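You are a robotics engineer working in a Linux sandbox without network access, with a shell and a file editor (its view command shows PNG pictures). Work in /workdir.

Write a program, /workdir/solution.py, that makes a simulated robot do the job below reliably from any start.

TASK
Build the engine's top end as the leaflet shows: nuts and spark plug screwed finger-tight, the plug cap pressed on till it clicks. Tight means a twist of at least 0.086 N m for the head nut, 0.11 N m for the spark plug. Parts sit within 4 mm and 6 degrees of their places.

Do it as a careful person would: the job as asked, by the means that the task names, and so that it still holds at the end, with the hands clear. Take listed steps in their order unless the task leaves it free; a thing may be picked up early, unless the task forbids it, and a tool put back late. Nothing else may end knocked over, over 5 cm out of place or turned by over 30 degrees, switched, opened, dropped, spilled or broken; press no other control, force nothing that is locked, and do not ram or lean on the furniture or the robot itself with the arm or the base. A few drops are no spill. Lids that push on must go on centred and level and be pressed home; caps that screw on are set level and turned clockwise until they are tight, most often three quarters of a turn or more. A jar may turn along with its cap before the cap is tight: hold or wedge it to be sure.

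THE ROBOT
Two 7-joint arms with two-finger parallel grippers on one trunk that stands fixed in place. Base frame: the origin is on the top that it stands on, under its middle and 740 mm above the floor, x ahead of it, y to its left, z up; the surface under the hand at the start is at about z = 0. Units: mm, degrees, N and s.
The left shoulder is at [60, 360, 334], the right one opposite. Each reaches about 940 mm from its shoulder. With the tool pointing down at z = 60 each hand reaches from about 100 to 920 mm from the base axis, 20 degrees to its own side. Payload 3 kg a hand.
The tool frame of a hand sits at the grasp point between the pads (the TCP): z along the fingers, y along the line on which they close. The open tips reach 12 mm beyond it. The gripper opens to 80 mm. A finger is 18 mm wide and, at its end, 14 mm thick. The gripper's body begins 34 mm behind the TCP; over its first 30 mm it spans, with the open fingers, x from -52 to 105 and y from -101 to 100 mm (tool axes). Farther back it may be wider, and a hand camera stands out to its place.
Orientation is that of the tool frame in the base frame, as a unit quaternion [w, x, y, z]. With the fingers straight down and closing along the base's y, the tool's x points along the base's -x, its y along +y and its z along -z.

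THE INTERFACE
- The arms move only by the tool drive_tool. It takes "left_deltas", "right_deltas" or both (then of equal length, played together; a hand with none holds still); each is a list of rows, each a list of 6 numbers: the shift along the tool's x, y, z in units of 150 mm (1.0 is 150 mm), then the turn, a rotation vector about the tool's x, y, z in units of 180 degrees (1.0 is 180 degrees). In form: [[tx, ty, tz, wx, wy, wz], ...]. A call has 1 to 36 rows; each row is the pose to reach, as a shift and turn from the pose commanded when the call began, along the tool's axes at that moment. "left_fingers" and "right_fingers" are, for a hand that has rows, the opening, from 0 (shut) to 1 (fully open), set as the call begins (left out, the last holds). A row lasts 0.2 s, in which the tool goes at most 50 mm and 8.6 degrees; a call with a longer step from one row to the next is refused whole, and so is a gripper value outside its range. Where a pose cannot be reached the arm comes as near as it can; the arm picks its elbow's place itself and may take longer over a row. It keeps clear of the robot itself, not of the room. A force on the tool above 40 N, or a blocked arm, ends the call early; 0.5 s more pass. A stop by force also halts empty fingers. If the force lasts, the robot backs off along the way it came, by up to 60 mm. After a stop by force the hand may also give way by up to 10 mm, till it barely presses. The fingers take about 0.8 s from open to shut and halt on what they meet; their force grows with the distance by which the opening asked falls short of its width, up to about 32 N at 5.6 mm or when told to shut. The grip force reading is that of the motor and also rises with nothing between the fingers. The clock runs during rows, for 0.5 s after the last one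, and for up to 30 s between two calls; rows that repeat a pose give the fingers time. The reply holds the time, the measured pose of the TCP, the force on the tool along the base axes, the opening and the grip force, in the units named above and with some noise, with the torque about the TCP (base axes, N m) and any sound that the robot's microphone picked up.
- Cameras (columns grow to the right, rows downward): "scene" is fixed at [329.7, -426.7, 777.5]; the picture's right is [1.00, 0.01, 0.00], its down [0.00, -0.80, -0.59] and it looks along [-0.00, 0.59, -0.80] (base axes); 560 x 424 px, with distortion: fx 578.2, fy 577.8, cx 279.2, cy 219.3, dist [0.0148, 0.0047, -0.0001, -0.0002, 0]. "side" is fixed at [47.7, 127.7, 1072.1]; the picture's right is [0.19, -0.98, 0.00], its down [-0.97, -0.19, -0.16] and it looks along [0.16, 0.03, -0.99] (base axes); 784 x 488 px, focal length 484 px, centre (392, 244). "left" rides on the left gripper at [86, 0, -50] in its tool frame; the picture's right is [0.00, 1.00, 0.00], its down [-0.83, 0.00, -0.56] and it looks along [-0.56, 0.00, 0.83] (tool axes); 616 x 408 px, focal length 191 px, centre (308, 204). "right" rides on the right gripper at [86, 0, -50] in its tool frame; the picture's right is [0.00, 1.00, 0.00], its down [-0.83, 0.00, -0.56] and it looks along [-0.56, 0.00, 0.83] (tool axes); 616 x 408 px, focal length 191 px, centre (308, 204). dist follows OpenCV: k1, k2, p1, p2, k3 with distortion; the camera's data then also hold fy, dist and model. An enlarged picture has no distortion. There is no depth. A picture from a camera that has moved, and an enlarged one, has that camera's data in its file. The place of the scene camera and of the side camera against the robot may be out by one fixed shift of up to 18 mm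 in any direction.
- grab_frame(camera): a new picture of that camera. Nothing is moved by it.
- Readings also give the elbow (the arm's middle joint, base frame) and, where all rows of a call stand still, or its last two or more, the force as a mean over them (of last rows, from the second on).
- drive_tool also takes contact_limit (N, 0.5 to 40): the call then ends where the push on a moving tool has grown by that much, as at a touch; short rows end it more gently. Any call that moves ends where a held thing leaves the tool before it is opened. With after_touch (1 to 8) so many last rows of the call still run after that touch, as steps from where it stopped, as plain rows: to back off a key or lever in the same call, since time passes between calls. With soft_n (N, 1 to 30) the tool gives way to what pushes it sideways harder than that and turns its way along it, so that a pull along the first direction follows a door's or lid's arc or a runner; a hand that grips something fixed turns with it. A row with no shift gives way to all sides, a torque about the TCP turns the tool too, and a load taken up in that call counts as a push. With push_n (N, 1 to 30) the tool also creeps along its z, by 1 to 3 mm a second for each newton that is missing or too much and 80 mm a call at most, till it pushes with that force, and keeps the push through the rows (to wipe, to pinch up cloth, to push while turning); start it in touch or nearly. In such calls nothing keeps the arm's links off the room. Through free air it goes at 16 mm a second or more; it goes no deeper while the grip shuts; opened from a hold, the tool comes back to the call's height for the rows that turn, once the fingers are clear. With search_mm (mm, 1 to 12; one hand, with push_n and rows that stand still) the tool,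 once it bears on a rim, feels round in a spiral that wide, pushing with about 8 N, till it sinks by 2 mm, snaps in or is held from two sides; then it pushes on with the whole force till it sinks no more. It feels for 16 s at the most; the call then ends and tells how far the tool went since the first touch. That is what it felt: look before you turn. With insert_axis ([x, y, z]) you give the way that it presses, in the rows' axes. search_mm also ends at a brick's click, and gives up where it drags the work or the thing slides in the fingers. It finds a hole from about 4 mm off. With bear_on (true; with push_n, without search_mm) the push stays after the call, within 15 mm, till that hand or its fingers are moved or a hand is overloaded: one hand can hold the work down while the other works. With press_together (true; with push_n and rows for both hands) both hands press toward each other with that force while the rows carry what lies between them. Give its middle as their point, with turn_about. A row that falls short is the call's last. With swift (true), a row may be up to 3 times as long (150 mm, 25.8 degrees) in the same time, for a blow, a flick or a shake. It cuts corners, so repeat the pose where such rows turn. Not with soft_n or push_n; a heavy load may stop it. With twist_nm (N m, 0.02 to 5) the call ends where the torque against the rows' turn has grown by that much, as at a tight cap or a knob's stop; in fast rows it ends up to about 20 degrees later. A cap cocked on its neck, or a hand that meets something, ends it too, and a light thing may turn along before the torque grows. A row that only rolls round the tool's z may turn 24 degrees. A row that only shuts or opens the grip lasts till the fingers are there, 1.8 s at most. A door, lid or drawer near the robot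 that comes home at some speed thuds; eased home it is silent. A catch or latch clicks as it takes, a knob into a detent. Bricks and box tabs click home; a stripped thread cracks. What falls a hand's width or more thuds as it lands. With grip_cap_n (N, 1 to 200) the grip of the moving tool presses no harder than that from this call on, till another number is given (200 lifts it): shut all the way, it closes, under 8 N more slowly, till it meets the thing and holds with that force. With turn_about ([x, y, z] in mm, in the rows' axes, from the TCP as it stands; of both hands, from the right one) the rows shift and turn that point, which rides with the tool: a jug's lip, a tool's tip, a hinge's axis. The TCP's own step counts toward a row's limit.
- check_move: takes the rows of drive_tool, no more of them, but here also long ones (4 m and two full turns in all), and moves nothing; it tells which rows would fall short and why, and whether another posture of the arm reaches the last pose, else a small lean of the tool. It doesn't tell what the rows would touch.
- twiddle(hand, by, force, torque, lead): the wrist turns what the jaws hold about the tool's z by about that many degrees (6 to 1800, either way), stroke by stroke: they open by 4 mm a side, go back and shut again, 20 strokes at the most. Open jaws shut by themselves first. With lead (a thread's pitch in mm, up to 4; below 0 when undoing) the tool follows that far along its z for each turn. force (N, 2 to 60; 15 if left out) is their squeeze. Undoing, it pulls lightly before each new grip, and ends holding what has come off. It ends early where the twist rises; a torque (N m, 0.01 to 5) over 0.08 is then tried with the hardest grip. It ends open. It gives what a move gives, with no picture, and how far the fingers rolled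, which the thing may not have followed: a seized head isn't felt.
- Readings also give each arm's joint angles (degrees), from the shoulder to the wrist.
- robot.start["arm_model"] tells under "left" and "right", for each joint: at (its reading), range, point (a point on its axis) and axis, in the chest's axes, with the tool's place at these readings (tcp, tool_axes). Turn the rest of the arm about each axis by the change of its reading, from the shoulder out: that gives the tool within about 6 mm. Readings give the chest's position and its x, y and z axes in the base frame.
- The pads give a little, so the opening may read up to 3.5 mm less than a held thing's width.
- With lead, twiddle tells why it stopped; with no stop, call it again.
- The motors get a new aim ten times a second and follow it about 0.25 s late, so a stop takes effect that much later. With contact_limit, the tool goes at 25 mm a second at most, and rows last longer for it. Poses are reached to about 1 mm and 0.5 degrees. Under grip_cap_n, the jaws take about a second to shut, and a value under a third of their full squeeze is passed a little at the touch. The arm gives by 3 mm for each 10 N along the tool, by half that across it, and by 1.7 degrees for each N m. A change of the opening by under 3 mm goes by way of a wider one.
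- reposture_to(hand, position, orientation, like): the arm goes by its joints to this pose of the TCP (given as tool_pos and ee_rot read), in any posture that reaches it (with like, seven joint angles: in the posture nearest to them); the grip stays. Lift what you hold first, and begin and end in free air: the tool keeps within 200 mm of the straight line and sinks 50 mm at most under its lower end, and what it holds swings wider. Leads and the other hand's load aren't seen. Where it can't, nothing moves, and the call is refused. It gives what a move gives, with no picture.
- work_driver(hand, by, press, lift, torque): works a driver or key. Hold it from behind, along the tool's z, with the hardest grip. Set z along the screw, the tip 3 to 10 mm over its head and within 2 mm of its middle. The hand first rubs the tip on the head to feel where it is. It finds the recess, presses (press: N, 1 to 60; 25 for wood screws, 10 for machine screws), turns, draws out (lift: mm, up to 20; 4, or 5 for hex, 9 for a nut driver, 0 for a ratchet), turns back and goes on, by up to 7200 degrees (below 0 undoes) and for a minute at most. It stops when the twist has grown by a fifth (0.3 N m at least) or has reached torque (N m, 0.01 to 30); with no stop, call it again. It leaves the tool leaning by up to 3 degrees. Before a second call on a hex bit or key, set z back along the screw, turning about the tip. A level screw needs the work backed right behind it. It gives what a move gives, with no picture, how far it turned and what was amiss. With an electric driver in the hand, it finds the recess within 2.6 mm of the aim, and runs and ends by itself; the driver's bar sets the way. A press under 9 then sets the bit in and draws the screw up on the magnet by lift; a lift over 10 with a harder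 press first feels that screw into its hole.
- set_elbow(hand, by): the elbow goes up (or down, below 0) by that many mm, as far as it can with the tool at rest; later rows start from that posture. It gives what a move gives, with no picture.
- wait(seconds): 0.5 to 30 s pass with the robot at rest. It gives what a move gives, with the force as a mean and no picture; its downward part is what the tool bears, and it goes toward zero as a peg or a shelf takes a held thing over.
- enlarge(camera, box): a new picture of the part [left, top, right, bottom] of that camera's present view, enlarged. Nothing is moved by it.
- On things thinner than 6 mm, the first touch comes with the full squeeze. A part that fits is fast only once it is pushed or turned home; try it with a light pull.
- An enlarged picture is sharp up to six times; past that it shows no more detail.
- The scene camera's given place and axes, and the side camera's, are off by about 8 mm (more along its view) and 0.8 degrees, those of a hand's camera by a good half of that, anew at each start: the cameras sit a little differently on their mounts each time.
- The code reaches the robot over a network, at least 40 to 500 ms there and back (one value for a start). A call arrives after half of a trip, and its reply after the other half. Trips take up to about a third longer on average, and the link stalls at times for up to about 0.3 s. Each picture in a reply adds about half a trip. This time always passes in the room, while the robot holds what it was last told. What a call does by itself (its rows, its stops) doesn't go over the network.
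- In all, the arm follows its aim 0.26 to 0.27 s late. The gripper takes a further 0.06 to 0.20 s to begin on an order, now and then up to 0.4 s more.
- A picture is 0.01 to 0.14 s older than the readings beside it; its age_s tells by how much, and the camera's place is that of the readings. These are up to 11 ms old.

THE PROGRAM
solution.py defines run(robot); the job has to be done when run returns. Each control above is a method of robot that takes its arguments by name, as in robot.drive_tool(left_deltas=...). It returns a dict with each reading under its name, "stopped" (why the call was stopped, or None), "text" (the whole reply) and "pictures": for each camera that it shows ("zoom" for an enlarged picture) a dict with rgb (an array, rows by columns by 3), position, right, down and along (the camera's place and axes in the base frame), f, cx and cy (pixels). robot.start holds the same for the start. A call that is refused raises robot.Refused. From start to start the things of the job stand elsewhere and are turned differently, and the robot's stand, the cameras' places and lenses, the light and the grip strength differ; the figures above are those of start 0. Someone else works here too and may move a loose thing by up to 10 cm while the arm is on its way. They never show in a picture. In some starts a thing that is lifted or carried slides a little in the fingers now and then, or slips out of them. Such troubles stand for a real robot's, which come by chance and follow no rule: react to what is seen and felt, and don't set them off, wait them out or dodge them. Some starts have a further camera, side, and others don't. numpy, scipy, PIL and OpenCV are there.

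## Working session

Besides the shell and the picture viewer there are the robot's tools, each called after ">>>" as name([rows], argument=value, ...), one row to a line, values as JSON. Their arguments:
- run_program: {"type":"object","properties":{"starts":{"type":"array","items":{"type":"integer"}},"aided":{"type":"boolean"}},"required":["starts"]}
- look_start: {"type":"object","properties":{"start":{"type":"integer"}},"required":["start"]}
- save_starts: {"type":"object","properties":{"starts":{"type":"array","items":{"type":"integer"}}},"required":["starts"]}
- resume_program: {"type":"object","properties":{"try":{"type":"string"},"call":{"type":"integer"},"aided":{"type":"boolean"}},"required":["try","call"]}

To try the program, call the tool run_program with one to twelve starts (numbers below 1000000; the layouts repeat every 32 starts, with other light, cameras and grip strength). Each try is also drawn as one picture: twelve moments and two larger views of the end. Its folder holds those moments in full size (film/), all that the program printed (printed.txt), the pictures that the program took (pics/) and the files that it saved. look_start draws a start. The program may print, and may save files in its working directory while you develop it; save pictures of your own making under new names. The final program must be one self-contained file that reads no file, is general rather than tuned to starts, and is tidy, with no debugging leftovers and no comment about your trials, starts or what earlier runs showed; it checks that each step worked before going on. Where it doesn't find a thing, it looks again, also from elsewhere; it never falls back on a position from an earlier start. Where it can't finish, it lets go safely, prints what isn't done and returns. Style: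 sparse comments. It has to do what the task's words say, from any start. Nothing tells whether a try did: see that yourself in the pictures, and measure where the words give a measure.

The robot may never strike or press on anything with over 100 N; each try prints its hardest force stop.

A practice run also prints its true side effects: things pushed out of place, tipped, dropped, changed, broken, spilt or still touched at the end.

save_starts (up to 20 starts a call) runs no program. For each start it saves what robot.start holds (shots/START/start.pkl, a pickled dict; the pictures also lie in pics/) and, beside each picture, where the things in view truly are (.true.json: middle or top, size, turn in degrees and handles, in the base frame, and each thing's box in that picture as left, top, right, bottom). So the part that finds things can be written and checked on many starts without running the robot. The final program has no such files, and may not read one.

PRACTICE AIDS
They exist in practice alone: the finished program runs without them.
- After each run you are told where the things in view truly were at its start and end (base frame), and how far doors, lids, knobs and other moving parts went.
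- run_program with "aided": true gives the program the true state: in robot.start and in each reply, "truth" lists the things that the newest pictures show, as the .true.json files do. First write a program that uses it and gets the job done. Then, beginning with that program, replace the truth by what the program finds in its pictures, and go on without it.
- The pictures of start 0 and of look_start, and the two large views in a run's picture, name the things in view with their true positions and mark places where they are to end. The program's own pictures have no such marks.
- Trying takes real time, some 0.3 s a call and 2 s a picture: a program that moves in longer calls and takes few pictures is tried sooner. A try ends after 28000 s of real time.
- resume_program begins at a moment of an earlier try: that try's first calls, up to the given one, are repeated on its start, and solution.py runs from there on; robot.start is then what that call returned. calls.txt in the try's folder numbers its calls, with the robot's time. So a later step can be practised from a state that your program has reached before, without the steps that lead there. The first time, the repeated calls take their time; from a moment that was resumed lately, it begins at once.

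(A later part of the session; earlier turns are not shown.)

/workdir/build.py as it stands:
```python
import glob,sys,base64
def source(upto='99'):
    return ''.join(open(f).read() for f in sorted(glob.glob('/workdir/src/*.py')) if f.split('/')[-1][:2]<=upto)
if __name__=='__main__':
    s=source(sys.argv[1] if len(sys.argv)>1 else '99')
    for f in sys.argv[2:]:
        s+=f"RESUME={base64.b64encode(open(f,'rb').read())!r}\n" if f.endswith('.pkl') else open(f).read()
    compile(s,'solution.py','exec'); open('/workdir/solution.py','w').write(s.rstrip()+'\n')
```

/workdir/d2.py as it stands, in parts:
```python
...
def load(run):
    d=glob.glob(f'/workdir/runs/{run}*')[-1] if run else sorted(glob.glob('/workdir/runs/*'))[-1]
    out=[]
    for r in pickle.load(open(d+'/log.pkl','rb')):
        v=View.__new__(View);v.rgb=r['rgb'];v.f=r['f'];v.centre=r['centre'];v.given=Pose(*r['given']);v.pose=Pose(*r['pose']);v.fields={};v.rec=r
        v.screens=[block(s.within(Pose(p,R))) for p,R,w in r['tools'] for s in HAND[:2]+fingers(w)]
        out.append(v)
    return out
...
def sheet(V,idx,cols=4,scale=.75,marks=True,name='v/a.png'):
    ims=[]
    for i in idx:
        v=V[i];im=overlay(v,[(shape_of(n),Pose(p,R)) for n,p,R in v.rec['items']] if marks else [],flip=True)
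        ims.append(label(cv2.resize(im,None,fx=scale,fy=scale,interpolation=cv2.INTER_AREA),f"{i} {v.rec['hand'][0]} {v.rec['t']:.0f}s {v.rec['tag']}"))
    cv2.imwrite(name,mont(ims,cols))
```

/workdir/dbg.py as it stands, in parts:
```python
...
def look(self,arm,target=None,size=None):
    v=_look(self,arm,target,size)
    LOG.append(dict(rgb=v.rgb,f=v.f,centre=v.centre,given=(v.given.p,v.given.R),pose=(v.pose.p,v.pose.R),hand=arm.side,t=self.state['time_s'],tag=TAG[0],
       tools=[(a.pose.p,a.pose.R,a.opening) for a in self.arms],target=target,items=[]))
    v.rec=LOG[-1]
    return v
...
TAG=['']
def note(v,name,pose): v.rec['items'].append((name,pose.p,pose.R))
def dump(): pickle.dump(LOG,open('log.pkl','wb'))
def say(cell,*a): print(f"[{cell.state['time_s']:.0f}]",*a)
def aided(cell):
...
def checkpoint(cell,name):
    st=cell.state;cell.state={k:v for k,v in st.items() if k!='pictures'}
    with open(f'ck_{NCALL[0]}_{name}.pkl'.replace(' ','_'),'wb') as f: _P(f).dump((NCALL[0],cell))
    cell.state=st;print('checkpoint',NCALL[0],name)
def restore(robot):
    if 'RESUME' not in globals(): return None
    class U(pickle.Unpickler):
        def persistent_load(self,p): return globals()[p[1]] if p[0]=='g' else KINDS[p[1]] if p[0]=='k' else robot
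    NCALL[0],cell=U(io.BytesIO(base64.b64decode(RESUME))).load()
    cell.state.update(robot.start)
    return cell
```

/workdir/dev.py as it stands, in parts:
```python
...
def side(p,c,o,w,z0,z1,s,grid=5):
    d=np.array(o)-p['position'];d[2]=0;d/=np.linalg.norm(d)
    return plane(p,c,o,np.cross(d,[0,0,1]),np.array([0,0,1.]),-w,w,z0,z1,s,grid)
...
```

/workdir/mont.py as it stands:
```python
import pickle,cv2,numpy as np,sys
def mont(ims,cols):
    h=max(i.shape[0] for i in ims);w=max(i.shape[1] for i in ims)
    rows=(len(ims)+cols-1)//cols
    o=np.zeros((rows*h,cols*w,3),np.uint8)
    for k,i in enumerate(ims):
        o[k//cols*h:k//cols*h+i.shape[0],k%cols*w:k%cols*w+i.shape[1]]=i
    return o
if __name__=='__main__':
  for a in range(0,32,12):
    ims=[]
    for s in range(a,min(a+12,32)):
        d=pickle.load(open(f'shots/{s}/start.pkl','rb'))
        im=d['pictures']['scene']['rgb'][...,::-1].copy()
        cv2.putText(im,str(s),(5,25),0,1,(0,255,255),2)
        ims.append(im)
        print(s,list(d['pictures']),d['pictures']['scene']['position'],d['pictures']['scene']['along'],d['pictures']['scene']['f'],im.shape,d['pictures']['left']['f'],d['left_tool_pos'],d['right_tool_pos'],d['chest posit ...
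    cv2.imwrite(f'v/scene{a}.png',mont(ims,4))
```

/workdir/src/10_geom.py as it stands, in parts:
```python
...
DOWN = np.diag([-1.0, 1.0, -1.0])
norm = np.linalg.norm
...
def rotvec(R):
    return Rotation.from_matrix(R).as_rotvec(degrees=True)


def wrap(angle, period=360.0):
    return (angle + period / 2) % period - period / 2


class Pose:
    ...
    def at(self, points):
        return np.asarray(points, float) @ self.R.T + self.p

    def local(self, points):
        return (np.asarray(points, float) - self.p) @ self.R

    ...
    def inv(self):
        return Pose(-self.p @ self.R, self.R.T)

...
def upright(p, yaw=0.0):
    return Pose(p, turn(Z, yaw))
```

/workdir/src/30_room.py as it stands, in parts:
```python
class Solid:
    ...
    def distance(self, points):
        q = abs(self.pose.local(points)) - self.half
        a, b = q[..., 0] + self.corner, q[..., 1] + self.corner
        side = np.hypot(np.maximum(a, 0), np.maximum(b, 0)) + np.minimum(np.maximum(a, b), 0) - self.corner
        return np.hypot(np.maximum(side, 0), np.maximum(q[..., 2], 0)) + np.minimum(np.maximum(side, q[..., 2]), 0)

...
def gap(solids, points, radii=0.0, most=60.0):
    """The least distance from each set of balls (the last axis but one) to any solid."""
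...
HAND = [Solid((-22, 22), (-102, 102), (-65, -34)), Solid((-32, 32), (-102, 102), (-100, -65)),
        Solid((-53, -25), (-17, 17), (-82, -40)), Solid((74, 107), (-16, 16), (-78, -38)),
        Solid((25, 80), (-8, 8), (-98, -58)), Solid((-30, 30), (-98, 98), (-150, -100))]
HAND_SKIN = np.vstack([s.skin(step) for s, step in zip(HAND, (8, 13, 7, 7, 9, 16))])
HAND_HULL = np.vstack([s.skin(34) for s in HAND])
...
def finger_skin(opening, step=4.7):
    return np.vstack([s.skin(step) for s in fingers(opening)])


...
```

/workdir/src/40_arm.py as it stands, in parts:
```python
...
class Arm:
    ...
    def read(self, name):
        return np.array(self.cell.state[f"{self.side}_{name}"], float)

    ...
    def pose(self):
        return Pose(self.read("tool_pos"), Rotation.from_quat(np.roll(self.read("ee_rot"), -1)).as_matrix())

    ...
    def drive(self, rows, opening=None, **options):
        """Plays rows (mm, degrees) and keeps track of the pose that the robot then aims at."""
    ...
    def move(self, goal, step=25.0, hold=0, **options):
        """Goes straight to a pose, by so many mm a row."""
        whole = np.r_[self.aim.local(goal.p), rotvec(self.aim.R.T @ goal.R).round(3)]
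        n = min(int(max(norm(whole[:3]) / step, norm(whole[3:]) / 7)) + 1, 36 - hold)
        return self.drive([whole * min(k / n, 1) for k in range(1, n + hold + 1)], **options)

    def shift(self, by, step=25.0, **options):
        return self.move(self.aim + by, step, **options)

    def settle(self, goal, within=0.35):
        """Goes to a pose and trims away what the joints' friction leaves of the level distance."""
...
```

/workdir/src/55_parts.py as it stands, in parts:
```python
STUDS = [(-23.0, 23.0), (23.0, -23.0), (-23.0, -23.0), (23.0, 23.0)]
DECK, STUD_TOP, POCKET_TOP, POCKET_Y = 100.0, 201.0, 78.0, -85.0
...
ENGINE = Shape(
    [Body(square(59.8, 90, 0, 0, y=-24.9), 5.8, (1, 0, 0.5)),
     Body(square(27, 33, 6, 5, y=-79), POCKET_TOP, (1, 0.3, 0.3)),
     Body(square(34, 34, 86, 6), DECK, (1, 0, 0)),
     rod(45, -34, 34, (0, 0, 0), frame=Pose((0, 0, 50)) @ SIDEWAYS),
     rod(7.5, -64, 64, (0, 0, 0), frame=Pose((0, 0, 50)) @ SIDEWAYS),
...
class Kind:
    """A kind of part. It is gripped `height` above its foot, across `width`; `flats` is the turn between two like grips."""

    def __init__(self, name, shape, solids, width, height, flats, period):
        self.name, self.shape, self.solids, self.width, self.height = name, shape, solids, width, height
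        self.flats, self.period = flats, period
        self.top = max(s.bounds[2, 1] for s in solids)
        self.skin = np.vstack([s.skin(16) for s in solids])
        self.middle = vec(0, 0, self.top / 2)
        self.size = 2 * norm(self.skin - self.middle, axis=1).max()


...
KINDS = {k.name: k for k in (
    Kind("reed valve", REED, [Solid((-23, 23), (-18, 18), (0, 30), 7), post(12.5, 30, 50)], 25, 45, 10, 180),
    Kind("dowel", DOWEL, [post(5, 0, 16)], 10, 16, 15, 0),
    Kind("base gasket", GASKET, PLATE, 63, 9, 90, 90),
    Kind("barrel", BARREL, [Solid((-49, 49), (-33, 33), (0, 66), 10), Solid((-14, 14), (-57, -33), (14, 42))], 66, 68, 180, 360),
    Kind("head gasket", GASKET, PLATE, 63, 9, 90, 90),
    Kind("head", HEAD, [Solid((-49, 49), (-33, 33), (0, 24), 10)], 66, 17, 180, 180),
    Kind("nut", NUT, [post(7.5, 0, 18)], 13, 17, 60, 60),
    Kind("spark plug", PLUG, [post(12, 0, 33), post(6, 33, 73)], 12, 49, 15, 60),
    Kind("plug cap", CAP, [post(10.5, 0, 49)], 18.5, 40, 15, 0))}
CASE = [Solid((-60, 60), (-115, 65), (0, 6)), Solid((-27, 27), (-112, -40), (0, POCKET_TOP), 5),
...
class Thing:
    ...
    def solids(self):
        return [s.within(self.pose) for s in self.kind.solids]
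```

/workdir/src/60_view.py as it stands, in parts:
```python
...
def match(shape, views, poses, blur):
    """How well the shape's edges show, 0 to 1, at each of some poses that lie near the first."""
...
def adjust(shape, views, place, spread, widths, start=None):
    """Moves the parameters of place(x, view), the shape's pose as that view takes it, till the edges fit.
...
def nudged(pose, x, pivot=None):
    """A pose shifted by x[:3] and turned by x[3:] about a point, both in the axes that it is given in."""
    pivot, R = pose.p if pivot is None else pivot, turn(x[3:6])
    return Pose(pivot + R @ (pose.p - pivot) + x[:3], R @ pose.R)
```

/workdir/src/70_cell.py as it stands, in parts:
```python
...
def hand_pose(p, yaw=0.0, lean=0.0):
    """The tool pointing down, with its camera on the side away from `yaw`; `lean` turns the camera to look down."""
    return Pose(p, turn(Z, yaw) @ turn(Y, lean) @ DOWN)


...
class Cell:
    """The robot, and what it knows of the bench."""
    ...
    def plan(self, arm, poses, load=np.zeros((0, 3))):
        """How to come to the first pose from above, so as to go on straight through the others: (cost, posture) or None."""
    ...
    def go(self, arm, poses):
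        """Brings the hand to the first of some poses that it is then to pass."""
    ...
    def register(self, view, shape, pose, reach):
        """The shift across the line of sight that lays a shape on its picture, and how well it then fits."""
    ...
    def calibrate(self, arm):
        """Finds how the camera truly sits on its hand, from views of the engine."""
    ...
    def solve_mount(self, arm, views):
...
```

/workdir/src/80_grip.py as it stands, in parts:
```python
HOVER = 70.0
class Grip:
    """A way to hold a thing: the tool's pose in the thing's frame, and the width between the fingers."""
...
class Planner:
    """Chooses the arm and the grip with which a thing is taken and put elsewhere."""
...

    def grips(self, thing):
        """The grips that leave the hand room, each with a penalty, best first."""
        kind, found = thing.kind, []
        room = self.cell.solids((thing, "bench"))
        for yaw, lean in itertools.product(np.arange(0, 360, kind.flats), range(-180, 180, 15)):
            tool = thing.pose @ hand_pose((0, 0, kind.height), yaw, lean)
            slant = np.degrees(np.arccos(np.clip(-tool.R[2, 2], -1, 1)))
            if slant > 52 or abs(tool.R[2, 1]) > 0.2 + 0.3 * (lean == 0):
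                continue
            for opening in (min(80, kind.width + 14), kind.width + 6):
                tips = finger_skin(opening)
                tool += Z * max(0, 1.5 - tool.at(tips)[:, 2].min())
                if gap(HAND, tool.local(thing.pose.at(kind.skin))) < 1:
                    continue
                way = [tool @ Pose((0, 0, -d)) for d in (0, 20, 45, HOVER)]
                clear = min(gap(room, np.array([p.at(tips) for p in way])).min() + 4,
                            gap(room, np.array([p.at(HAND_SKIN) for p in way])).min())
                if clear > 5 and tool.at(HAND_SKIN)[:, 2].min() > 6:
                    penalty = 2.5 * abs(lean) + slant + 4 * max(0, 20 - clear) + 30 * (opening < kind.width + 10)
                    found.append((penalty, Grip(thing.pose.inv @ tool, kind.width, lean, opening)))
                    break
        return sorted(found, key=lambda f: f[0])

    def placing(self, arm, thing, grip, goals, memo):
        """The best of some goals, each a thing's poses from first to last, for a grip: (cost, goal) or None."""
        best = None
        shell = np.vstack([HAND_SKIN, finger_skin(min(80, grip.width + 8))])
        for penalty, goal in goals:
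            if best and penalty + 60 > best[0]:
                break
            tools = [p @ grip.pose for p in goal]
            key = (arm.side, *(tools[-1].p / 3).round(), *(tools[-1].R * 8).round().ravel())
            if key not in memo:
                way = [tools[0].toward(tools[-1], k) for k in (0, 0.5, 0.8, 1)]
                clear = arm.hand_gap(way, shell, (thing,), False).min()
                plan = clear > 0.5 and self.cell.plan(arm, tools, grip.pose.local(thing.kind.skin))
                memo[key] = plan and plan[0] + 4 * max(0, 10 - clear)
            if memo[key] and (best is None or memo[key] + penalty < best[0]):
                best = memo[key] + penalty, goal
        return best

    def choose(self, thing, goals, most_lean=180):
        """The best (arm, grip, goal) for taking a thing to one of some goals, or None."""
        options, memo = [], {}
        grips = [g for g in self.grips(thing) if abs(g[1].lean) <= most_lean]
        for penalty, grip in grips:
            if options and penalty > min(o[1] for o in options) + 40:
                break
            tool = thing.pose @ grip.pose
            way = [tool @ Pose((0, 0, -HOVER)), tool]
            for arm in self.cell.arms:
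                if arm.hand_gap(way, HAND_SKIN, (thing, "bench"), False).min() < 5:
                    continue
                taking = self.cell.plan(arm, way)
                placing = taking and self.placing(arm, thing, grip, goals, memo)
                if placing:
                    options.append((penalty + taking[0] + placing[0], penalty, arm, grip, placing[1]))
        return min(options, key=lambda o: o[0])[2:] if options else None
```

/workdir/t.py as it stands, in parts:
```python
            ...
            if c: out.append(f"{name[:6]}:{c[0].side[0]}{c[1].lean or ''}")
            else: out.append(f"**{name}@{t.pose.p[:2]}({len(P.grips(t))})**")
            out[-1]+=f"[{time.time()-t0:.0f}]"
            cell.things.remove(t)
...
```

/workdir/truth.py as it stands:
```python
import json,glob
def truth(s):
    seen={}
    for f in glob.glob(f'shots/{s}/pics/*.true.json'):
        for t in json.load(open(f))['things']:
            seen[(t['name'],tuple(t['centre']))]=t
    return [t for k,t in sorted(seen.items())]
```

```bash
cd /workdir && python3 - <<'E'
s=open('src/80_grip.py').read()
a=s.index('    def grips(');b=s.index('    def placing(')
s=s[:a]+'''    def grips(self, thing, lean):
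        """The grips of this lean, either way, that leave the hand room, each with a penalty, best first."""
        kind, found = thing.kind, []
        room = [s for s in self.cell.solids((thing, "bench")) if s.distance(thing.middle) < 300]
        for yaw, lean in itertools.product(range(0, 360, 10), {lean, -lean}):
            tool = thing.pose @ hand_pose((0, 0, kind.height), yaw, lean)
            slant = np.degrees(np.arccos(np.clip(-tool.R[2, 2], -1, 1)))
            askew = abs(wrap(yaw, kind.flats))
            if askew > kind.slack or slant > 55 or abs(tool.R[2, 1]) > 0.1 + 0.4 * (lean == 0):
                continue
            for opening in (min(80, kind.width + 14), kind.width + 7):
                tips = finger_skin(opening)
                tool += Z * max(0, 1.5 - tool.at(tips)[:, 2].min())
                way = [tool @ Pose((0, 0, -d)) for d in (0, 20, 45, HOVER)]
                if (gap(HAND, tool.local(thing.pose.at(kind.skin))) < 1 or tool.at(HAND_HULL)[:, 2].min() < 6
                        or gap(room, tool.at(HAND_HULL), most=5) < 4):
                    break
                clear = min(gap(room, np.array([p.at(tips) for p in way]), most=20).min() + 2,
                            gap(room, np.array([p.at(HAND_SKIN) for p in way]), most=20).min())
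                if clear > 4:
                    penalty = 2.5 * abs(lean) + slant + 3 * askew + 400 / clear - 20 + 30 * (opening < kind.width + 10)
                    found.append((penalty, Grip(thing.pose.inv @ tool, kind.width, lean, opening)))
                    break
        return sorted(found, key=lambda f: f[0])

'''+s[b:]
a=s.index('    def choose(')
s=s[:a]+'''    def choose(self, thing, goals, most_lean=180):
        """The best (arm, grip, goal) for taking a thing to one of some goals, or None."""
        options, memo = [], {}
        for lean in range(0, most_lean + 1, 10):
            for penalty, grip in self.grips(thing, lean):
                if options and (penalty > min(o[1] for o in options) + 25 or len(options) > 15):
                    break
                tool = thing.pose @ grip.pose
                way = [tool @ Pose((0, 0, -HOVER)), tool]
                for arm in self.cell.arms:
                    taking = gap(arm.base, tool.at(HAND_HULL)) > 5 and self.cell.plan(arm, way)
                    placing = taking and self.placing(arm, thing, grip, goals, memo)
                    if placing:
                        options.append((penalty + taking[0] + placing[0], penalty, arm, grip, placing[1]))
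            if options and min(o[1] for o in options) < 3.5 * lean + 50:
                break
        return min(options, key=lambda o: o[0])[2:] if options else None


'''
open('src/80_grip.py','w').write(s)
s=open('src/55_parts.py').read()
s=s.replace('''    """A kind of part. It is gripped `height` above its foot, across `width`; `flats` is the turn between two like grips."""

    def __init__(self, name, shape, solids, width, height, flats, period):''','''    """A kind of part. It is gripped `height` above its foot, across `width`, within `slack` degrees of one of its flats."""

    def __init__(self, name, shape, solids, width, height, period, flats=10, slack=0):''')
s=s.replace("self.flats, self.period = flats, period","self.period, self.flats, self.slack = period, flats, slack")
s=s.replace("25, 45, 10, 180)","25, 45, 180)").replace("10, 16, 15, 0)","10, 16, 0)").replace("66, 68, 180, 360)","66, 68, 360, 180)").replace("13, 17, 60, 60)","13, 17, 60, 60, 20)").replace("12, 49, 15, 60)","12, 49, 60)").replace("18.5, 40, 15, 0)","18.5, 40, 0)")
open('src/55_parts.py','w').write(s)
s=open('t.py').read()
s=s.replace('''({len(P.grips(t))})**")''','''({(lambda c:c and c[0].side[0]+str(c[1].lean))(P.choose(t,[(0,[upright(cell.engine.at((-50,-200,z)),a) for z in(50,0)]) for a in range(0,360,30)],60))})**")''')
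s=s.replace('''out[-1]+=f"[{time.time()-t0:.0f}]"''','''out[-1]+=f"[{time.time()-t0:.0f}]" if time.time()-t0>5 else ""''')
open('t.py','w').write(s)
E
(OMP_NUM_THREADS=1 python3 t.py $(seq 0 15) > v/o1.txt 2>&1 & OMP_NUM_THREADS=1 python3 t.py $(seq 16 31) > v/o2.txt 2>&1; wait) ; cat v/o1.txt v/o2.txt
```

```text
0 reed v:r dowel:r dowel:l base g:r-10 **barrel@[243.3 504.8](None)** head g:r head:r nut:r nut:l nut:r **nut@[427. 130.](None)** spark :l plug c:r-10
1 reed v:r **dowel@[299. 259.](None)** dowel:r-10 base g:r-10 barrel:r head g:r head:l10 nut:r nut:r **nut@[246. 122.](None)** nut:l spark :r plug c:l20
2 reed v:l dowel:r dowel:r30 base g:r-10 barrel:r head g:r head:l nut:r nut:l nut:r nut:l spark :r plug c:r
3 reed v:r dowel:r-20 dowel:r-10 base g:r-10 **barrel@[428.48 166.49](l30)** head g:r head:r nut:r nut:r nut:l nut:r spark :r plug c:r
4 reed v:l dowel:r base g:r-10 barrel:r head g:r head:l **nut@[103. -68.](l-10)** **nut@[117.   4.](r-10)** **nut@[392.  89.](l30)** **nut@[432.  61.](l20)** **spark plug@[ 385. -108.](None)** plug c:r
5 reed v:r dowel:r dowel:r base g:r-10 barrel:r head g:r **head@[279. 511.](None)** nut:r nut:r **nut@[465. 106.](None)** nut:r spark :r plug c:r
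6 reed v:r dowel:r dowel:r base g:r-10 barrel:r head g:r **head@[202. 178.](None)** nut:l nut:l **nut@[346.  -1.](None)** nut:r spark :r plug c:l
7 reed v:r dowel:l30 dowel:l20 base g:r-10 barrel:r head g:r head:r nut:r nut:r nut:l nut:r spark :r plug c:l
8 reed v:l[5] dowel:r dowel:r base g:r-10 **barrel@[132.2  85.3](r20)** head g:r **head@[311. 497.](None)** nut:r **nut@[223. 191.](r-10)** **nut@[ 433. -153.](None)** nut:r spark :l plug c:l
9 reed v:r dowel:r dowel:l **base gasket@[245. 400.](None)** barrel:r head g:r head:l-10 nut:r nut:r nut:r **nut@[ 470. -249.](l-20)** **spark plug@[379. 125.](None)** plug c:r
10 reed v:r dowel:l dowel:r base g:r-10 barrel:r head g:r head:l nut:l nut:r nut:l nut:r **spark plug@[267. 192.](None)** plug c:r
11 reed v:r dowel:r dowel:r base g:l10 **barrel@[402.28 466.9 ](l0)** head g:l10 head:l30 nut:r nut:r nut:r nut:l spark :l plug c:r
12 reed v:r dowel:r dowel:r base g:r-10 barrel:r head g:r head:l40 nut:l nut:r **nut@[369.  26.](None)** **nut@[413.  64.](None)** spark :r plug c:r
13 reed v:l20 **dowel@[79. 34.](None)** dowel:r base g:r-10 barrel:r head g:r head:l nut:r nut:l **nut@[327.   6.](None)** nut:r spark :r plug c:r
14 reed v:r dowel:r **dowel@[415. 154.](None)** base g:r-10 **barrel@[261.46 516.91](None)** head g:r head:l nut:r nut:r nut:r nut:r spark :l plug c:r
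15 reed v:r dowel:r-20 dowel:r base g:r-10 barrel:r head g:r head:l nut:r nut:r nut:r nut:r **spark plug@[368. 113.](None)** plug c:r
16 reed v:r dowel:r-10 dowel:r base g:l-10 **barrel@[358.13 675.06](l-30)** head g:l10 **head@[ 35. 563.](l-10)** nut:r **nut@[189. 354.](None)** nut:r nut:l spark :r plug c:r
17 **reed valve@[ 276. -257.](l-20)** dowel:r dowel:r base g:r-10 barrel:r head g:r head:l **nut@[90. 72.](r-10)** nut:l nut:l nut:r spark :r plug c:r
18 reed v:l dowel:l10 dowel:r base g:r-10 barrel:r head g:r head:l **nut@[222. 153.](r-10)** nut:r **nut@[369.  15.](None)** **nut@[413. 148.](l30)** spark :l plug c:r
19 reed v:l dowel:l dowel:l30 base g:l barrel:l head g:l head:l **nut@[198. 297.](r0)** nut:l nut:l **nut@[434. 589.](l10)** spark :l plug c:l
20 reed v:r dowel:r dowel:r base g:r-10 barrel:l head g:r **head@[287. 497.](None)** nut:r nut:r nut:r nut:r spark :r plug c:r
21 reed v:r-10 dowel:r dowel:r base g:r-10 barrel:r head g:r head:l nut:r nut:r nut:l **nut@[412. 161.](l-20)** spark :l plug c:r
22 reed v:r dowel:r dowel:r base g:r-10 barrel:r head g:r **head@[367. 498.](None)** nut:l nut:r nut:r nut:r spark :r plug c:l
23 reed v:r dowel:r dowel:r base g:r-10 barrel:r head g:r **head@[254. 507.](None)** nut:l nut:l nut:r nut:r spark :r plug c:l
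24 reed v:l **dowel@[434. 168.](None)** dowel:r-10 base g:r-10 **barrel@[147.48  67.51](None)** head g:r head:l **nut@[220. 188.](r-10)** nut:r nut:r **nut@[331.  -7.](None)** spark :l plug c:r
25 reed v:r dowel:l dowel:l30 base g:r-10 barrel:r head g:r head:r nut:r nut:l nut:r nut:r spark :l plug c:r
26 reed v:r dowel:r dowel:r base g:r-10 barrel:r head g:r head:l nut:r nut:r nut:l nut:r spark :r plug c:r
27 reed v:l20[7] dowel:r **dowel@[249. 210.](None)** base g:r-10 barrel:r head g:r head:l nut:r nut:r nut:r nut:l spark :r plug c:l
28 reed v:r dowel:r dowel:r base g:r-10 barrel:r head g:r head:l nut:r **nut@[ 327. -152.](l10)** nut:l nut:r spark :r plug c:r
29 reed v:l dowel:l-10[5] **dowel@[217. 509.](None)** base g:l **barrel@[130.69 508.46](None)** head g:l head:l-10 nut:l nut:l **nut@[413. 545.](l-20)** nut:l spark :l plug c:l
30 reed v:r dowel:r dowel:r20 base g:r-10 barrel:r head g:r **head@[389. 483.](None)** nut:r nut:l **nut@[318.   9.](None)** **nut@[449.  65.](r20)** spark :r plug c:r
31 reed v:r dowel:r-20 dowel:r **base gasket@[195. 400.](None)** barrel:r head g:r head:l10 nut:r nut:r nut:r nut:r spark :r plug c:r
```

```bash
cd /workdir && cat > probe.py <<'E'
def run(robot):
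    try: probe(robot)
    finally: dump()
def extra(r): return [l[:200] for l in r['text'].split('\n') if not l.startswith(('left_','right_','chest','time_s','left joints','right joints','hardest','stops so'))]
def st(cell,arm,r,tag):
    say(cell,tag,'p',arm.engine.local(arm.pose.p),'F',arm.read('wrist_force'),'T',arm.read('ft_torque'),'w',arm.opening,arm.read('gripper_force'),'|',extra(r))
NAMES={'hollow dowel':'dowel','cylinder barrel':'barrel','cylinder head':'head','head nut':'nut'}
def probe(robot):
    cell=restore(robot)
    if cell is None:
        cell=Cell(robot);aided(cell);cell.step=0
        for arm in cell.arms[::-1]:
            TAG[0]='cal';t=time.time()
            V=cell.calibrate(arm);f=cell.solve_mount(arm,V)
            say(cell,arm.side,np.array(f),arm.mount.p,rotvec(arm.mount.R),arm.engine.p,arm.engine.yaw,time.time()-t)
        checkpoint(cell,'cal')
    P=Planner(cell);E=cell.engine
    def fetch(name,x,y,z0,z1,yaws,lean=40):
        thing=[t for t in cell.things if t.kind.name==name and t.pose.p[2]<40][0];k=thing.kind;TAG[0]='pick '+name
        while True:
            arm,grip,goal=P.choose(thing,[(0,[E@upright((x,y,z),a) for z in (z0,z1)]) for a in yaws],lean)
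            G=thing.pose@grip.pose
            arm.grip(grip.opening);cell.go(arm,[G@Pose((0,0,-HOVER)),G])
            v=cell.look(arm,thing.middle,k.size*1.2+10)
            if match(k.shape,[v],[thing.pose],2)[0]>.2: break
            cell.look(arm)
            t=min([t for t in cell.state['truth'] if NAMES.get(t['name'],t['name'])==name],key=lambda t:norm(t['centre']-thing.middle))
            thing.pose=upright(t['centre'][:2]+[t['foot_top_z'][0]],t['yaw'])@Pose((0,12*(name=='barrel'),0));say(cell,'moved',t)
        x=adjust(k.shape,[v],lambda x,v:nudged(thing.pose,x),[3,3,.3,.01,.01,3],[1.5,.8,.4,.25]);thing.pose=nudged(thing.pose,x);note(v,k.name,thing.pose)
        G=thing.pose@grip.pose
        say(cell,name,arm.side,grip.lean,'seen',x)
        arm.move(G+Z*3,contact_limit=8);arm.settle(G,.5);say(cell,' at',arm.pose.p-G.p)
        r=arm.grip(0);st(cell,arm,r,' grip')
        held=arm.pose.inv@thing.pose
        cell.things.remove(thing);arm.load=held.at(k.skin)
        r=arm.shift(Z*50,hold=3);st(cell,arm,r,' lifted');say(cell,arm.read('mean force'))
        TAG[0]='align '+name
        goal=[arm.engine@E.inv@g for g in goal]
        cell.go(arm,[g@held.inv for g in goal])
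        v=cell.look(arm,(arm.pose@held).p+Z*(k.top/2-8),k.size+40)
        s,f=cell.register(v,ENGINE,arm.engine,1);say(cell,'  reg',s,f);note(v,'ENGINE',arm.engine+s)
        tool=arm.pose
        x=adjust(k.shape,[v],lambda x,v:tool@nudged(held,x,np.zeros(3)),[2,2,2,2,3,3 if k.period else .01],[1.5,.8,.4,.25,.2])
        held=nudged(held,x,np.zeros(3));note(v,name,tool@held);say(cell,'  inhand',x,match(k.shape,[v],[tool@held],.3))
        return arm,thing,held,goal[0]+s
    def tool_at(z): return (goal+Z*(z-arm.engine.local(goal.p)[2]))@held.inv
    def foot(): return arm.engine.local((arm.pose@held).p)
    def down(z,step=6,**kw):
        r=arm.move(tool_at(z),step,**kw);st(cell,arm,r,f' to {z}: foot {foot()}');return r['stopped']
    def align(z):
        arm.settle(tool_at(z));say(cell,'  aligned',foot())
    def search(mm=3,n=8,rows=5):
        r=arm.drive(np.zeros((rows,6)),push_n=n,search_mm=mm);st(cell,arm,r,f' search: foot {foot()}')
    def shot(): cell.look(arm,(arm.pose@held).p+Z*thing.kind.top/2,thing.kind.size+40)
    def release(z,by=8):
        TAG[0]='after '+thing.kind.name;shot()
        r=arm.grip(min(80,thing.kind.width+by));st(cell,arm,r,' open');arm.load=np.zeros((0,3))
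        r=arm.move(arm.aim@Pose((0,0,-60)));st(cell,arm,r,' up')
        thing.pose=E@arm.engine.inv@(goal+Z*(z-arm.engine.local(goal.p)[2]));cell.things.append(thing)
        cell.look(arm,thing.middle,thing.kind.size+60);tell()
    def tell():
        print([(t['name'],t['centre'],t['yaw'],t['tilt']) for t in cell.state['truth'] if norm(np.array(t['centre'][:2])-cell.engine.p[:2])<100 and t['centre'][2]>50])
    while cell.step<STOP:
        n=cell.step
        if n==0:
            arm,thing,held,goal=fetch('reed valve',0,POCKET_Y,86,53,(90,270));align(80)
            if down(50,contact_limit=6) and foot()[2]>60: search()
            release(53)
        if n in(1,2):
            arm,thing,held,goal=fetch('dowel',*STUDS[2*n-2],207,186,range(0,360,30));align(203)
            if down(186,contact_limit=5): search()
            release(93)
        if n in(3,5):
            arm,thing,held,goal=fetch('base gasket' if n==3 else 'head gasket',0,0,207,165,range(0,360,90));align(203)
            if down(162,contact_limit=5) and foot()[2]>190: search()
            release(100 if n==3 else 168)
        if n==4:
            arm,thing,held,goal=fetch('barrel',0,0,207,102,[-90]);align(203)
            for z in (180,140,120,98):
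                if down(z,contact_limit=8): search(3,12);break
            release(102,14)
        if n==6:
            arm,thing,held,goal=fetch('head',0,0,207,170,(90,270));align(203)
            if down(166,contact_limit=6): search(3,12)
            release(170,14)
        cell.step+=1;checkpoint(cell,str(cell.step))
STOP=7
E
python3 build.py 89 dbg.py probe.py
```

```text
(no output)
```

>>> run_program(starts=[26], aided=true)

```text
start 26: the program ran to its end; ended at 340 s after 236 calls; force stops 1, the hardest at 40 N; side effects: none; picture: runs/012_start26/film.png
truly, at the start (base frame, mm): hollow dowel middle [173.0, 226.0, 8.0], turned 127.0 degrees; hollow dowel middle [236.0, -177.0, 8.0], turned -12.0 degrees; base gasket middle [245.0, 400.0, 19.0], turned -90.0 degrees; head gasket middle [245.0, 300.0, 19.0], turned -90.0 degrees; cylinder barrel middle [365.0, 316.0, 33.0], turned -90.0 degrees; cylinder head middle [366.0, 458.0, 12.0], turned 90.0 degrees; reed valve middle [471.0, 164.0, 25.0], turned 177.0 degrees; head nut middle [315.0, -21.0, 9.0], turned 124.0 degrees; head nut middle [184.0, -43.0, 9.0], turned -13.0 degrees; head nut middle [284.0, -232.0, 9.0], turned 130.0 degrees; head nut middle [298.0, -157.0, 9.0], turned -93.0 degrees; spark plug middle [284.0, -94.0, 36.0], turned 36.0 degrees; plug cap middle [136.0, 69.0, 25.0], turned -23.0 degrees; top end leaflet middle [623.0, 181.0, 133.0], turned -89.0 degrees
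truly, at the end (base frame, mm): hollow dowel middle [173.0, 226.0, 8.0], turned 127.0 degrees; base gasket middle [245.0, 400.0, 19.0], turned -90.0 degrees; head gasket middle [245.0, 300.0, 19.0], turned -90.0 degrees; cylinder barrel middle [309.0, 155.0, 133.0], turned -90.0 degrees; cylinder head middle [319.0, 156.0, 178.0], turned 90.0 degrees; reed valve middle [320.0, 70.0, 79.0], turned -90.0 degrees; head nut middle [315.0, -21.0, 9.0], turned 124.0 degrees; head nut middle [184.0, -43.0, 9.0], turned -13.0 degrees; head nut middle [284.0, -232.0, 9.0], turned 130.0 degrees; head nut middle [298.0, -157.0, 9.0], turned -93.0 degrees; spark plug middle [284.0, -94.0, 36.0], turned 36.0 degrees; plug cap middle [136.0, 69.0, 25.0], turned -23.0 degrees; top end leaflet middle [623.0, 181.0, 133.0], turned -89.0 degrees; scrap tray middle [325.0, -355.0, 15.0], turned -90.0 degrees
 [0.2 0.8 0.1] T [-0.02  0.01  0.01] w 79.8 0.1 | []
[('hollow dowel', [297.0, 132.0, 101.0], -112.0, 0), ('cylinder barrel', [308.0, 155.0, 133.0], -90.0, 0), ('reed valve', [320.0, 70.0, 79.0], -90.0, 0)]
checkpoint 189 5
[270] head gasket right 0 seen [ 0.97 -0.38 -0.11 -0.   -0.    0.14]
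[273]  at [-0.27 -0.22 90.41]
[275]  grip p [-74.9  144.69 117.25] F [ 1.7 -0.4 -0.7] T [ 0.03  0.03 -0.01] w 0.0 30.4 | []
[276]  lifted p [-74.9  144.99 166.85] F [ 0.  -0.1 -0.1] T [ 0.06 -0.02 -0.02] w 0.0 30.3 | []
[276] [-0.18 -0.05 -0.04]
[282]   reg [-0.    0.1   0.07] 0.26157521527526867
[282]   inhand [ 0.55 -0.29  1.24  2.07  1.35 -1.75] [0.04]
[283]   aligned [  0.24   0.34 202.98]
[286]  to 162: foot [  0.3    0.41 161.98] p [ -0.28   0.65 262.55] F [-0.5  0.4 -0.6] T [0.   0.01 0.  ] w 0.0 30.6 | []
[287]  open p [ -0.18   0.75 262.75] F [-0.2  0.8  0.4] T [0.01 0.   0.02] w 70.6 0.1 | []
[288]  up p [  1.51  -1.06 323.15] F [-0.5 -0.5 -0.4] T [ 0.05 -0.03 -0.01] w 70.6 0.0 | []
[('hollow dowel', [297.0, 132.0, 101.0], -112.0, 0), ('cylinder barrel', [308.0, 155.0, 133.0], -90.0, 0), ('reed valve', [320.0, 70.0, 79.0], -90.0, 0)]
checkpoint 211 6
[296] head left 0 seen [-0.11  0.53  0.14  0.   -0.   -0.25]
[301]  at [ 0.11 -0.33  0.16]
[303]  grip p [ 45.91 302.83  17.74] F [-0.9 -1.   2.7] T [0.35 0.   0.06] w 66.1 38.6 | []
[304]  lifted p [ 44.41 302.83  68.04] F [-0.4  0.  -2.3] T [-0.06  0.02  0.04] w 66.1 38.1 | []
[304] [-0.09 -0.36 -2.76]
[316]   reg [0.16 0.68 0.47] 0.06510822816002292
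[316]   inhand [ 0.93 -0.67 -0.31  0.08 -0.01  0.03] [0.48]
[317]   aligned [  0.29   0.57 202.99]
[319]  to 166: foot [ -0.31   0.87 166.89] p [ -0.79   1.88 183.74] F [ 0.4 -0.4 -2.5] T [-0.01  0.    0.03] w 66.1 39.2 | ["stopped in row 7 (left hand): the force on the tool changed by as much as was asked; the commanded pose now lies on the row's line, as far along as the tool got"]
[336]  search: foot [ -1.13   1.05 166.59] p [ -1.39   2.08 183.44] F [ 1.5 -3.5  1.8] T [ 0.06 -0.2  -0.03] w 66.1 39.1 | ['the left tool went since the first touch: [-1.1, 0.4, -0.3]']
[338]  open p [ -1.39   2.08 183.44] F [-0.4 -0.7 -0.5] T [ 0.02  0.01 -0.02] w 80.0 0.1 | []
[340]  up p [ -2.09   2.78 243.24] F [ 0.3  0.2 -0.9] T [0.04 0.03 0.02] w 80.0 0.0 | []
[('hollow dowel', [297.0, 132.0, 101.0], -112.0, 0), ('cylinder barrel', [309.0, 155.0, 133.0], -90.0, 0), ('cylinder head', [319.0, 156.0, 178.0], 90.0, 0), ('reed valve', [320.0, 70.0, 79.0], -90.0, 0)]
checkpoint 236 7
```

```bash
cd /workdir; cut -c1-420 runs/012*/printed.txt; python3 - <<'E'
from d2 import *
V=load('012');print(len(V));sheet(V,range(10,len(V)),4,.7)
E
```

```text
[19] right [0.59 0.62 0.55 0.53 0.59] [  1.79  -4.   -11.22] [-0.32  0.31  0.18] [320.89 154.85  -0.05] 0.11309793497990198 15.71948790550232
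[49] left [0.56 0.62 0.54 0.57 0.6 ] [-0.73 -0.42 -1.8 ] [-0.36 -0.06  0.34] [320.49 155.72  -0.44] 0.05632330569363492 19.726240634918213
checkpoint 31 cal
[66] reed valve right 0 seen [ 1.21 -0.49 -0.16 -0.    0.    0.17]
[72]  at [ 0.39 -0.01 -0.24]
[73]  grip p [151.63   8.45  44.65] F [-0.4 -0.3  0.3] T [0.02 0.   0.01] w 23.8 38.9 | []
[75]  lifted p [150.83   8.25  94.25] F [ 0.3  1.4 -0.2] T [ 0.    0.02 -0.01] w 23.8 38.6 | []
[75] [-0.02  0.07 -0.24]
[84]   reg [-0.37 -0.06  0.09] 0.44511493931496837
[84]   inhand [ 1.87 -0.48 -0.06  0.05 -0.77 -0.83] [0.58]
[86]   aligned [ -0.47 -85.27  79.79]
[88]  to 50: foot [ -0.26 -85.07  53.79] p [ -1.85 -83.35  98.45] F [-0.8 -0.5  0.6] T [ 0.04 -0.03  0.  ] w 23.7 39.1 | ["stopped in row 6 (right hand): the force on the tool changed by as much as was asked; the commanded pose now lies on the row's line, as far along as the tool got"]
[89]  open p [ -1.75 -83.25  98.35] F [-0.2  1.  -0.2] T [ 0.02 -0.01  0.  ] w 32.5 0.0 | []
[91]  up p [ -2.75 -83.55 158.45] F [0.3 0.5 0.3] T [-0.02  0.01 -0.05] w 32.5 0.0 | []
[('reed valve', [320.0, 70.0, 79.0], -90.0, 0)]
checkpoint 59 1
[102] dowel right 0 seen [ 1.16  0.14 -0.03  0.    0.    0.03]
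[105]  at [ -0.26   0.16 102.93]
[106]  grip p [-146.84   71.74  118.95] F [0.5 0.7 0. ] T [ 0.02 -0.05 -0.01] w 0.0 30.2 | []
[108]  lifted p [-146.54   72.24  168.65] F [0.3 1.1 0.6] T [ 0.    0.01 -0.01] w 0.0 30.6 | []
[108] [ 0.18 -0.24  0.52]
[116]   reg [0.39 0.14 0.22] 0.6180356358481794
[116]   inhand [-0.07  0.18 -0.07  0.05  0.42 -0.  ] [0.1]
[121]   aligned [-23.73  22.57 202.79]
[123]  to 186: foot [-22.63  22.07 186.19] p [-21.64  22.59 305.05] F [ 0.5 -0.4 -0.1] T [-0.03 -0.02  0.02] w 0.0 29.9 | []
[124]  open p [-21.74  22.59 305.25] F [ 0.6  0.2 -0.3] T [-0.03  0.01  0.04] w 18.1 0.1 | []
[125]  up p [-23.14  22.29 365.45] F [-0.5 -0.3  0.6] T [0.02 0.02 0.02] w 18.1 0.1 | []
[('reed valve', [320.0, 70.0, 79.0], -90.0, 0)]
checkpoint 89 2
[142] dowel left 0 seen [ 0.67  0.32 -0.04  0.    0.   -0.09]
[146]  at [ 0.13 -0.02  0.34]
[148]  grip p [ -84.02 -332.34   16.64] F [0.  0.3 0.8] T [0. 0. 0.] w 8.8 39.7 | []
[150]  lifted p [ -84.52 -332.04   66.84] F [ 0.3 -0.1  0.4] T [ 0.01 -0.01 -0.02] w 8.8 38.6 | []
[150] [-0.16  0.26  0.21]
[160]   reg [-0.    0.01 -0.  ] 0.5271486037452806
[160]   inhand [-0.53 -0.06  0.22  0.15  0.76 -0.  ] [0.42]
[165]   aligned [-22.87 -23.28 202.89]
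[166]  to 186: foot [-23.17 -22.18 200.59] p [-23.71 -22.2  217.04] F [ 0.1 -0.9  0.1] T [0.   0.02 0.03] w 8.7 39.5 | ["stopped in row 2 (left hand): the force on the tool changed by as much as was asked; the commanded pose now lies on the row's line, as far along as the tool got"]
[176]  search: foot [-22.27 -23.18 150.79] p [-22.81 -23.2  167.24] F [ 0.4 -0.7 -0.9] T [-0.03 -0.03  0.03] w 8.7 39.5 | ['the left tool went since the first touch: [0.1, -0.1, 0.3]', 'stopped in row 5 (left hand): the force on the tool passed its limit at 40 N (the readings are from after the stop); the commanded pose is now the measured one']
[177]  open p [-22.71 -23.3  166.94] F [-0.2  0.3  0.6] T [0.   0.01 0.01] w 18.0 0.2 | []
[179]  up p [-23.41 -24.2  226.74] F [-0.2 -0.3  0.6] T [-0.04 -0.02 -0.02] w 18.0 0.0 | []
[('hollow dowel', [297.0, 132.0, 101.0], -112.0, 0), ('reed valve', [320.0, 70.0, 79.0], -90.0, 0)]
checkpoint 117 3
[192] base gasket right -10 seen [ 0.92 -0.05  0.26  0.   -0.    0.13]
[197]  at [ 0.18 -0.45 93.44]
[198]  grip p [-74.3  244.79 120.65] F [ 0.1  0.2 -0.1] T [0.01 0.   0.01] w 0.0 24.8 | []
[200]  lifted p [-74.8  244.59 170.35] F [-0.5  0.5 -0.7] T [ 0.04  0.04 -0.02] w 0.0 25.0 | []
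[200] [-0.13 -0.05 -0.13]
[209]   reg [0.14 0.   0.14] 0.48668824411407896
[209]   inhand [-1.08  0.78  2.24  0.01  2.24 -0.21] [0.07]
[214]   aligned [  0.36  -0.26 203.05]
[216]  to 162: foot [  0.26   0.33 161.65] p [ -1.79  -0.55 265.95] F [-0.3 -0.6 -0.1] T [-0.03  0.04 -0.03] w 0.0 24.4 | []
[218]  open p [ -1.69  -0.45 266.05] F [0.  0.5 0.4] T [-0.01  0.    0.02] w 71.6 0.1 | []
[219]  up p [-14.89  -0.32 324.45] F [0.  1.1 0.1] T [0.01 0.03 0.03] w 71.6 0.1 | []
[('hollow dowel', [297.0, 132.0, 101.0], -112.0, 0), ('reed valve', [320.0, 70.0, 79.0], -90.0, 0)]
checkpoint 150 4
[226] moved {'name': 'cylinder barrel', 'centre': [406.0, 283.0, 33.0], 'size': [98.0, 90.0, 66.0], 'yaw': -94.0, 'tilt': 0, 'foot_top_z': [0.0, 66.0]}
[229] moved {'name': 'cylinder barrel', 'centre': [431.0, 263.0, 33.0], 'size': [98.0, 90.0, 66.0], 'yaw': -99.0, 'tilt': 0, 'foot_top_z': [0.0, 66.0]}
[232] barrel right 0 seen [ 0.92  0.39 -0.07 -0.    0.    0.37]
[240]  at [-0.57  0.28 -0.13]
[242]  grip p [122.92 105.8   67.65] F [-0.1 -0.3  1.1] T [-0.06 -0.05 -0.04] w 66.0 38.8 | []
[244]  lifted p [122.53 106.5  116.85] F [ 1.2  0.6 -7.2] T [ 0.04  0.03 -0.02] w 66.0 39.0 | []
[244] [-0.28  0.   -6.03]
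[249]   reg [ 0.06 -0.23 -0.16] 0.14000107107813395
[249]   inhand [ 1.14 -0.7   0.03  0.02  0.28 -0.14] [0.57]
[253]   aligned [ -0.38  -0.32 202.95]
[255]  to 180: foot [ -0.48  -0.12 179.65] p [ -0.98   0.45 247.35] F [-0.2  0.2 -6.9] T [ 0.01  0.01 -0.02] w 66.0 39.6 | []
[257]  to 140: foot [ -0.18  -0.23 139.85] p [ -0.68   0.35 207.55] F [ 0.7 -0.1 -5.8] T [-0.02 -0.03  0.  ] w 66.0 38.8 | []
[258]  to 120: foot [ -0.29  -0.43 119.95] p [ -0.88   0.05 187.65] F [ 0.5  0.2 -5.7] T [-0.03  0.    0.  ] w 66.0 39.3 | []
[260]  to 98: foot [ -0.29   0.07 100.05] p [ -0.98   0.65 167.75] F [-0.3  0.6 -1.1] T [-0.09 -0.07 -0.01] w 66.0 39.5 | []
[262]  open p [ -0.88   0.35 168.05] F [ 0.  -1.1  0. ] T [-0.01  0.03  0.01] w 79.8 0.1 | []
[263]  up p [ -1.28   0.65 225.25] F [0.2 0.8 0.1] T [-0.02  0.01  0.01] w 79.8 0.1 | []
[('hollow dowel', [297.0, 132.0, 101.0], -112.0, 0), ('cylinder barrel', [308.0, 155.0, 133.0], -90.0, 0), ('reed valve', [320.0, 70.0, 79.0], -90.0, 0)]
checkpoint 189 5
[270] head gasket right 0 seen [ 0.97 -0.38 -0.11 -0.   -0.    0.14]
[273]  at [-0.27 -0.22 90.41]
[275]  grip p [-74.9  144.69 117.25] F [ 1.7 -0.4 -0.7] T [ 0.03  0.03 -0.01] w 0.0 30.4 | []
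[276]  lifted p [-74.9  144.99 166.85] F [ 0.  -0.1 -0.1] T [ 0.06 -0.02 -0.02] w 0.0 30.3 | []
[276] [-0.18 -0.05 -0.04]
[282]   reg [-0.    0.1   0.07] 0.26157521527526867
[282]   inhand [ 0.55 -0.29  1.24  2.07  1.35 -1.75] [0.04]
[283]   aligned [  0.24   0.34 202.98]
[286]  to 162: foot [  0.3    0.41 161.98] p [ -0.28   0.65 262.55] F [-0.5  0.4 -0.6] T [0.   0.01 0.  ] w 0.0 30.6 | []
[287]  open p [ -0.18   0.75 262.75] F [-0.2  0.8  0.4] T [0.01 0.   0.02] w 70.6 0.1 | []
[288]  up p [  1.51  -1.06 323.15] F [-0.5 -0.5 -0.4] T [ 0.05 -0.03 -0.01] w 70.6 0.0 | []
[('hollow dowel', [297.0, 132.0, 101.0], -112.0, 0), ('cylinder barrel', [308.0, 155.0, 133.0], -90.0, 0), ('reed valve', [320.0, 70.0, 79.0], -90.0, 0)]
checkpoint 211 6
[296] head left 0 seen [-0.11  0.53  0.14  0.   -0.   -0.25]
[301]  at [ 0.11 -0.33  0.16]
[303]  grip p [ 45.91 302.83  17.74] F [-0.9 -1.   2.7] T [0.35 0.   0.06] w 66.1 38.6 | []
[304]  lifted p [ 44.41 302.83  68.04] F [-0.4  0.  -2.3] T [-0.06  0.02  0.04] w 66.1 38.1 | []
[304] [-0.09 -0.36 -2.76]
[316]   reg [0.16 0.68 0.47] 0.06510822816002292
[316]   inhand [ 0.93 -0.67 -0.31  0.08 -0.01  0.03] [0.48]
[317]   aligned [  0.29   0.57 202.99]
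[319]  to 166: foot [ -0.31   0.87 166.89] p [ -0.79   1.88 183.74] F [ 0.4 -0.4 -2.5] T [-0.01  0.    0.03] w 66.1 39.2 | ["stopped in row 7 (left hand): the force on the tool changed by as much as was asked; the commanded pose now lies on the row's line, as far along as the tool got"]
[336]  search: foot [ -1.13   1.05 166.59] p [ -1.39   2.08 183.44] F [ 1.5 -3.5  1.8] T [ 0.06 -0.2  -0.03] w 66.1 39.1 | ['the left tool went since the first touch: [-1.1, 0.4, -0.3]']
[338]  open p [ -1.39   2.08 183.44] F [-0.4 -0.7 -0.5] T [ 0.02  0.01 -0.02] w 80.0 0.1 | []
[340]  up p [ -2.09   2.78 243.24] F [ 0.3  0.2 -0.9] T [0.04 0.03 0.02] w 80.0 0.0 | []
[('hollow dowel', [297.0, 132.0, 101.0], -112.0, 0), ('cylinder barrel', [309.0, 155.0, 133.0], -90.0, 0), ('cylinder head', [319.0, 156.0, 178.0], 90.0, 0), ('reed valve', [320.0, 70.0, 79.0], -90.0, 0)]
checkpoint 236 7
42
```

```bash
cd /workdir && sed -n 59,72p runs/012_start26/calls.txt; cat > p2.py <<'E'
def run(robot):
    cell=restore(robot);L,R=cell.arms
    print(robot.start['text'])
    print(L.q,R.q,R.pose.p,rotvec(R.pose.R@DOWN.T))
    r=robot.check_move(right_deltas=[[0,0,k*10/150,0,0,0] for k in range(1,11)]);print(r['text'])
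    robot.grab_frame(camera='scene')
    try: robot.grab_frame(camera='side')
    except Exception as e: print(e)
E
python3 build.py 89 dbg.py runs/012_start26/ck_59_1.pkl p2.py
```

```text
59 90.8 s enlarge
60 93.3 s drive_tool
61 94.9 s drive_tool
62 95.8 s reposture_to
63 97.4 s reposture_to
64 99.6 s reposture_to
65 101.7 s drive_tool
66 101.8 s enlarge
67 102.7 s drive_tool
68 103.6 s drive_tool
69 104.4 s drive_tool
70 105.3 s drive_tool
71 106.3 s drive_tool
72 108.2 s drive_tool
```

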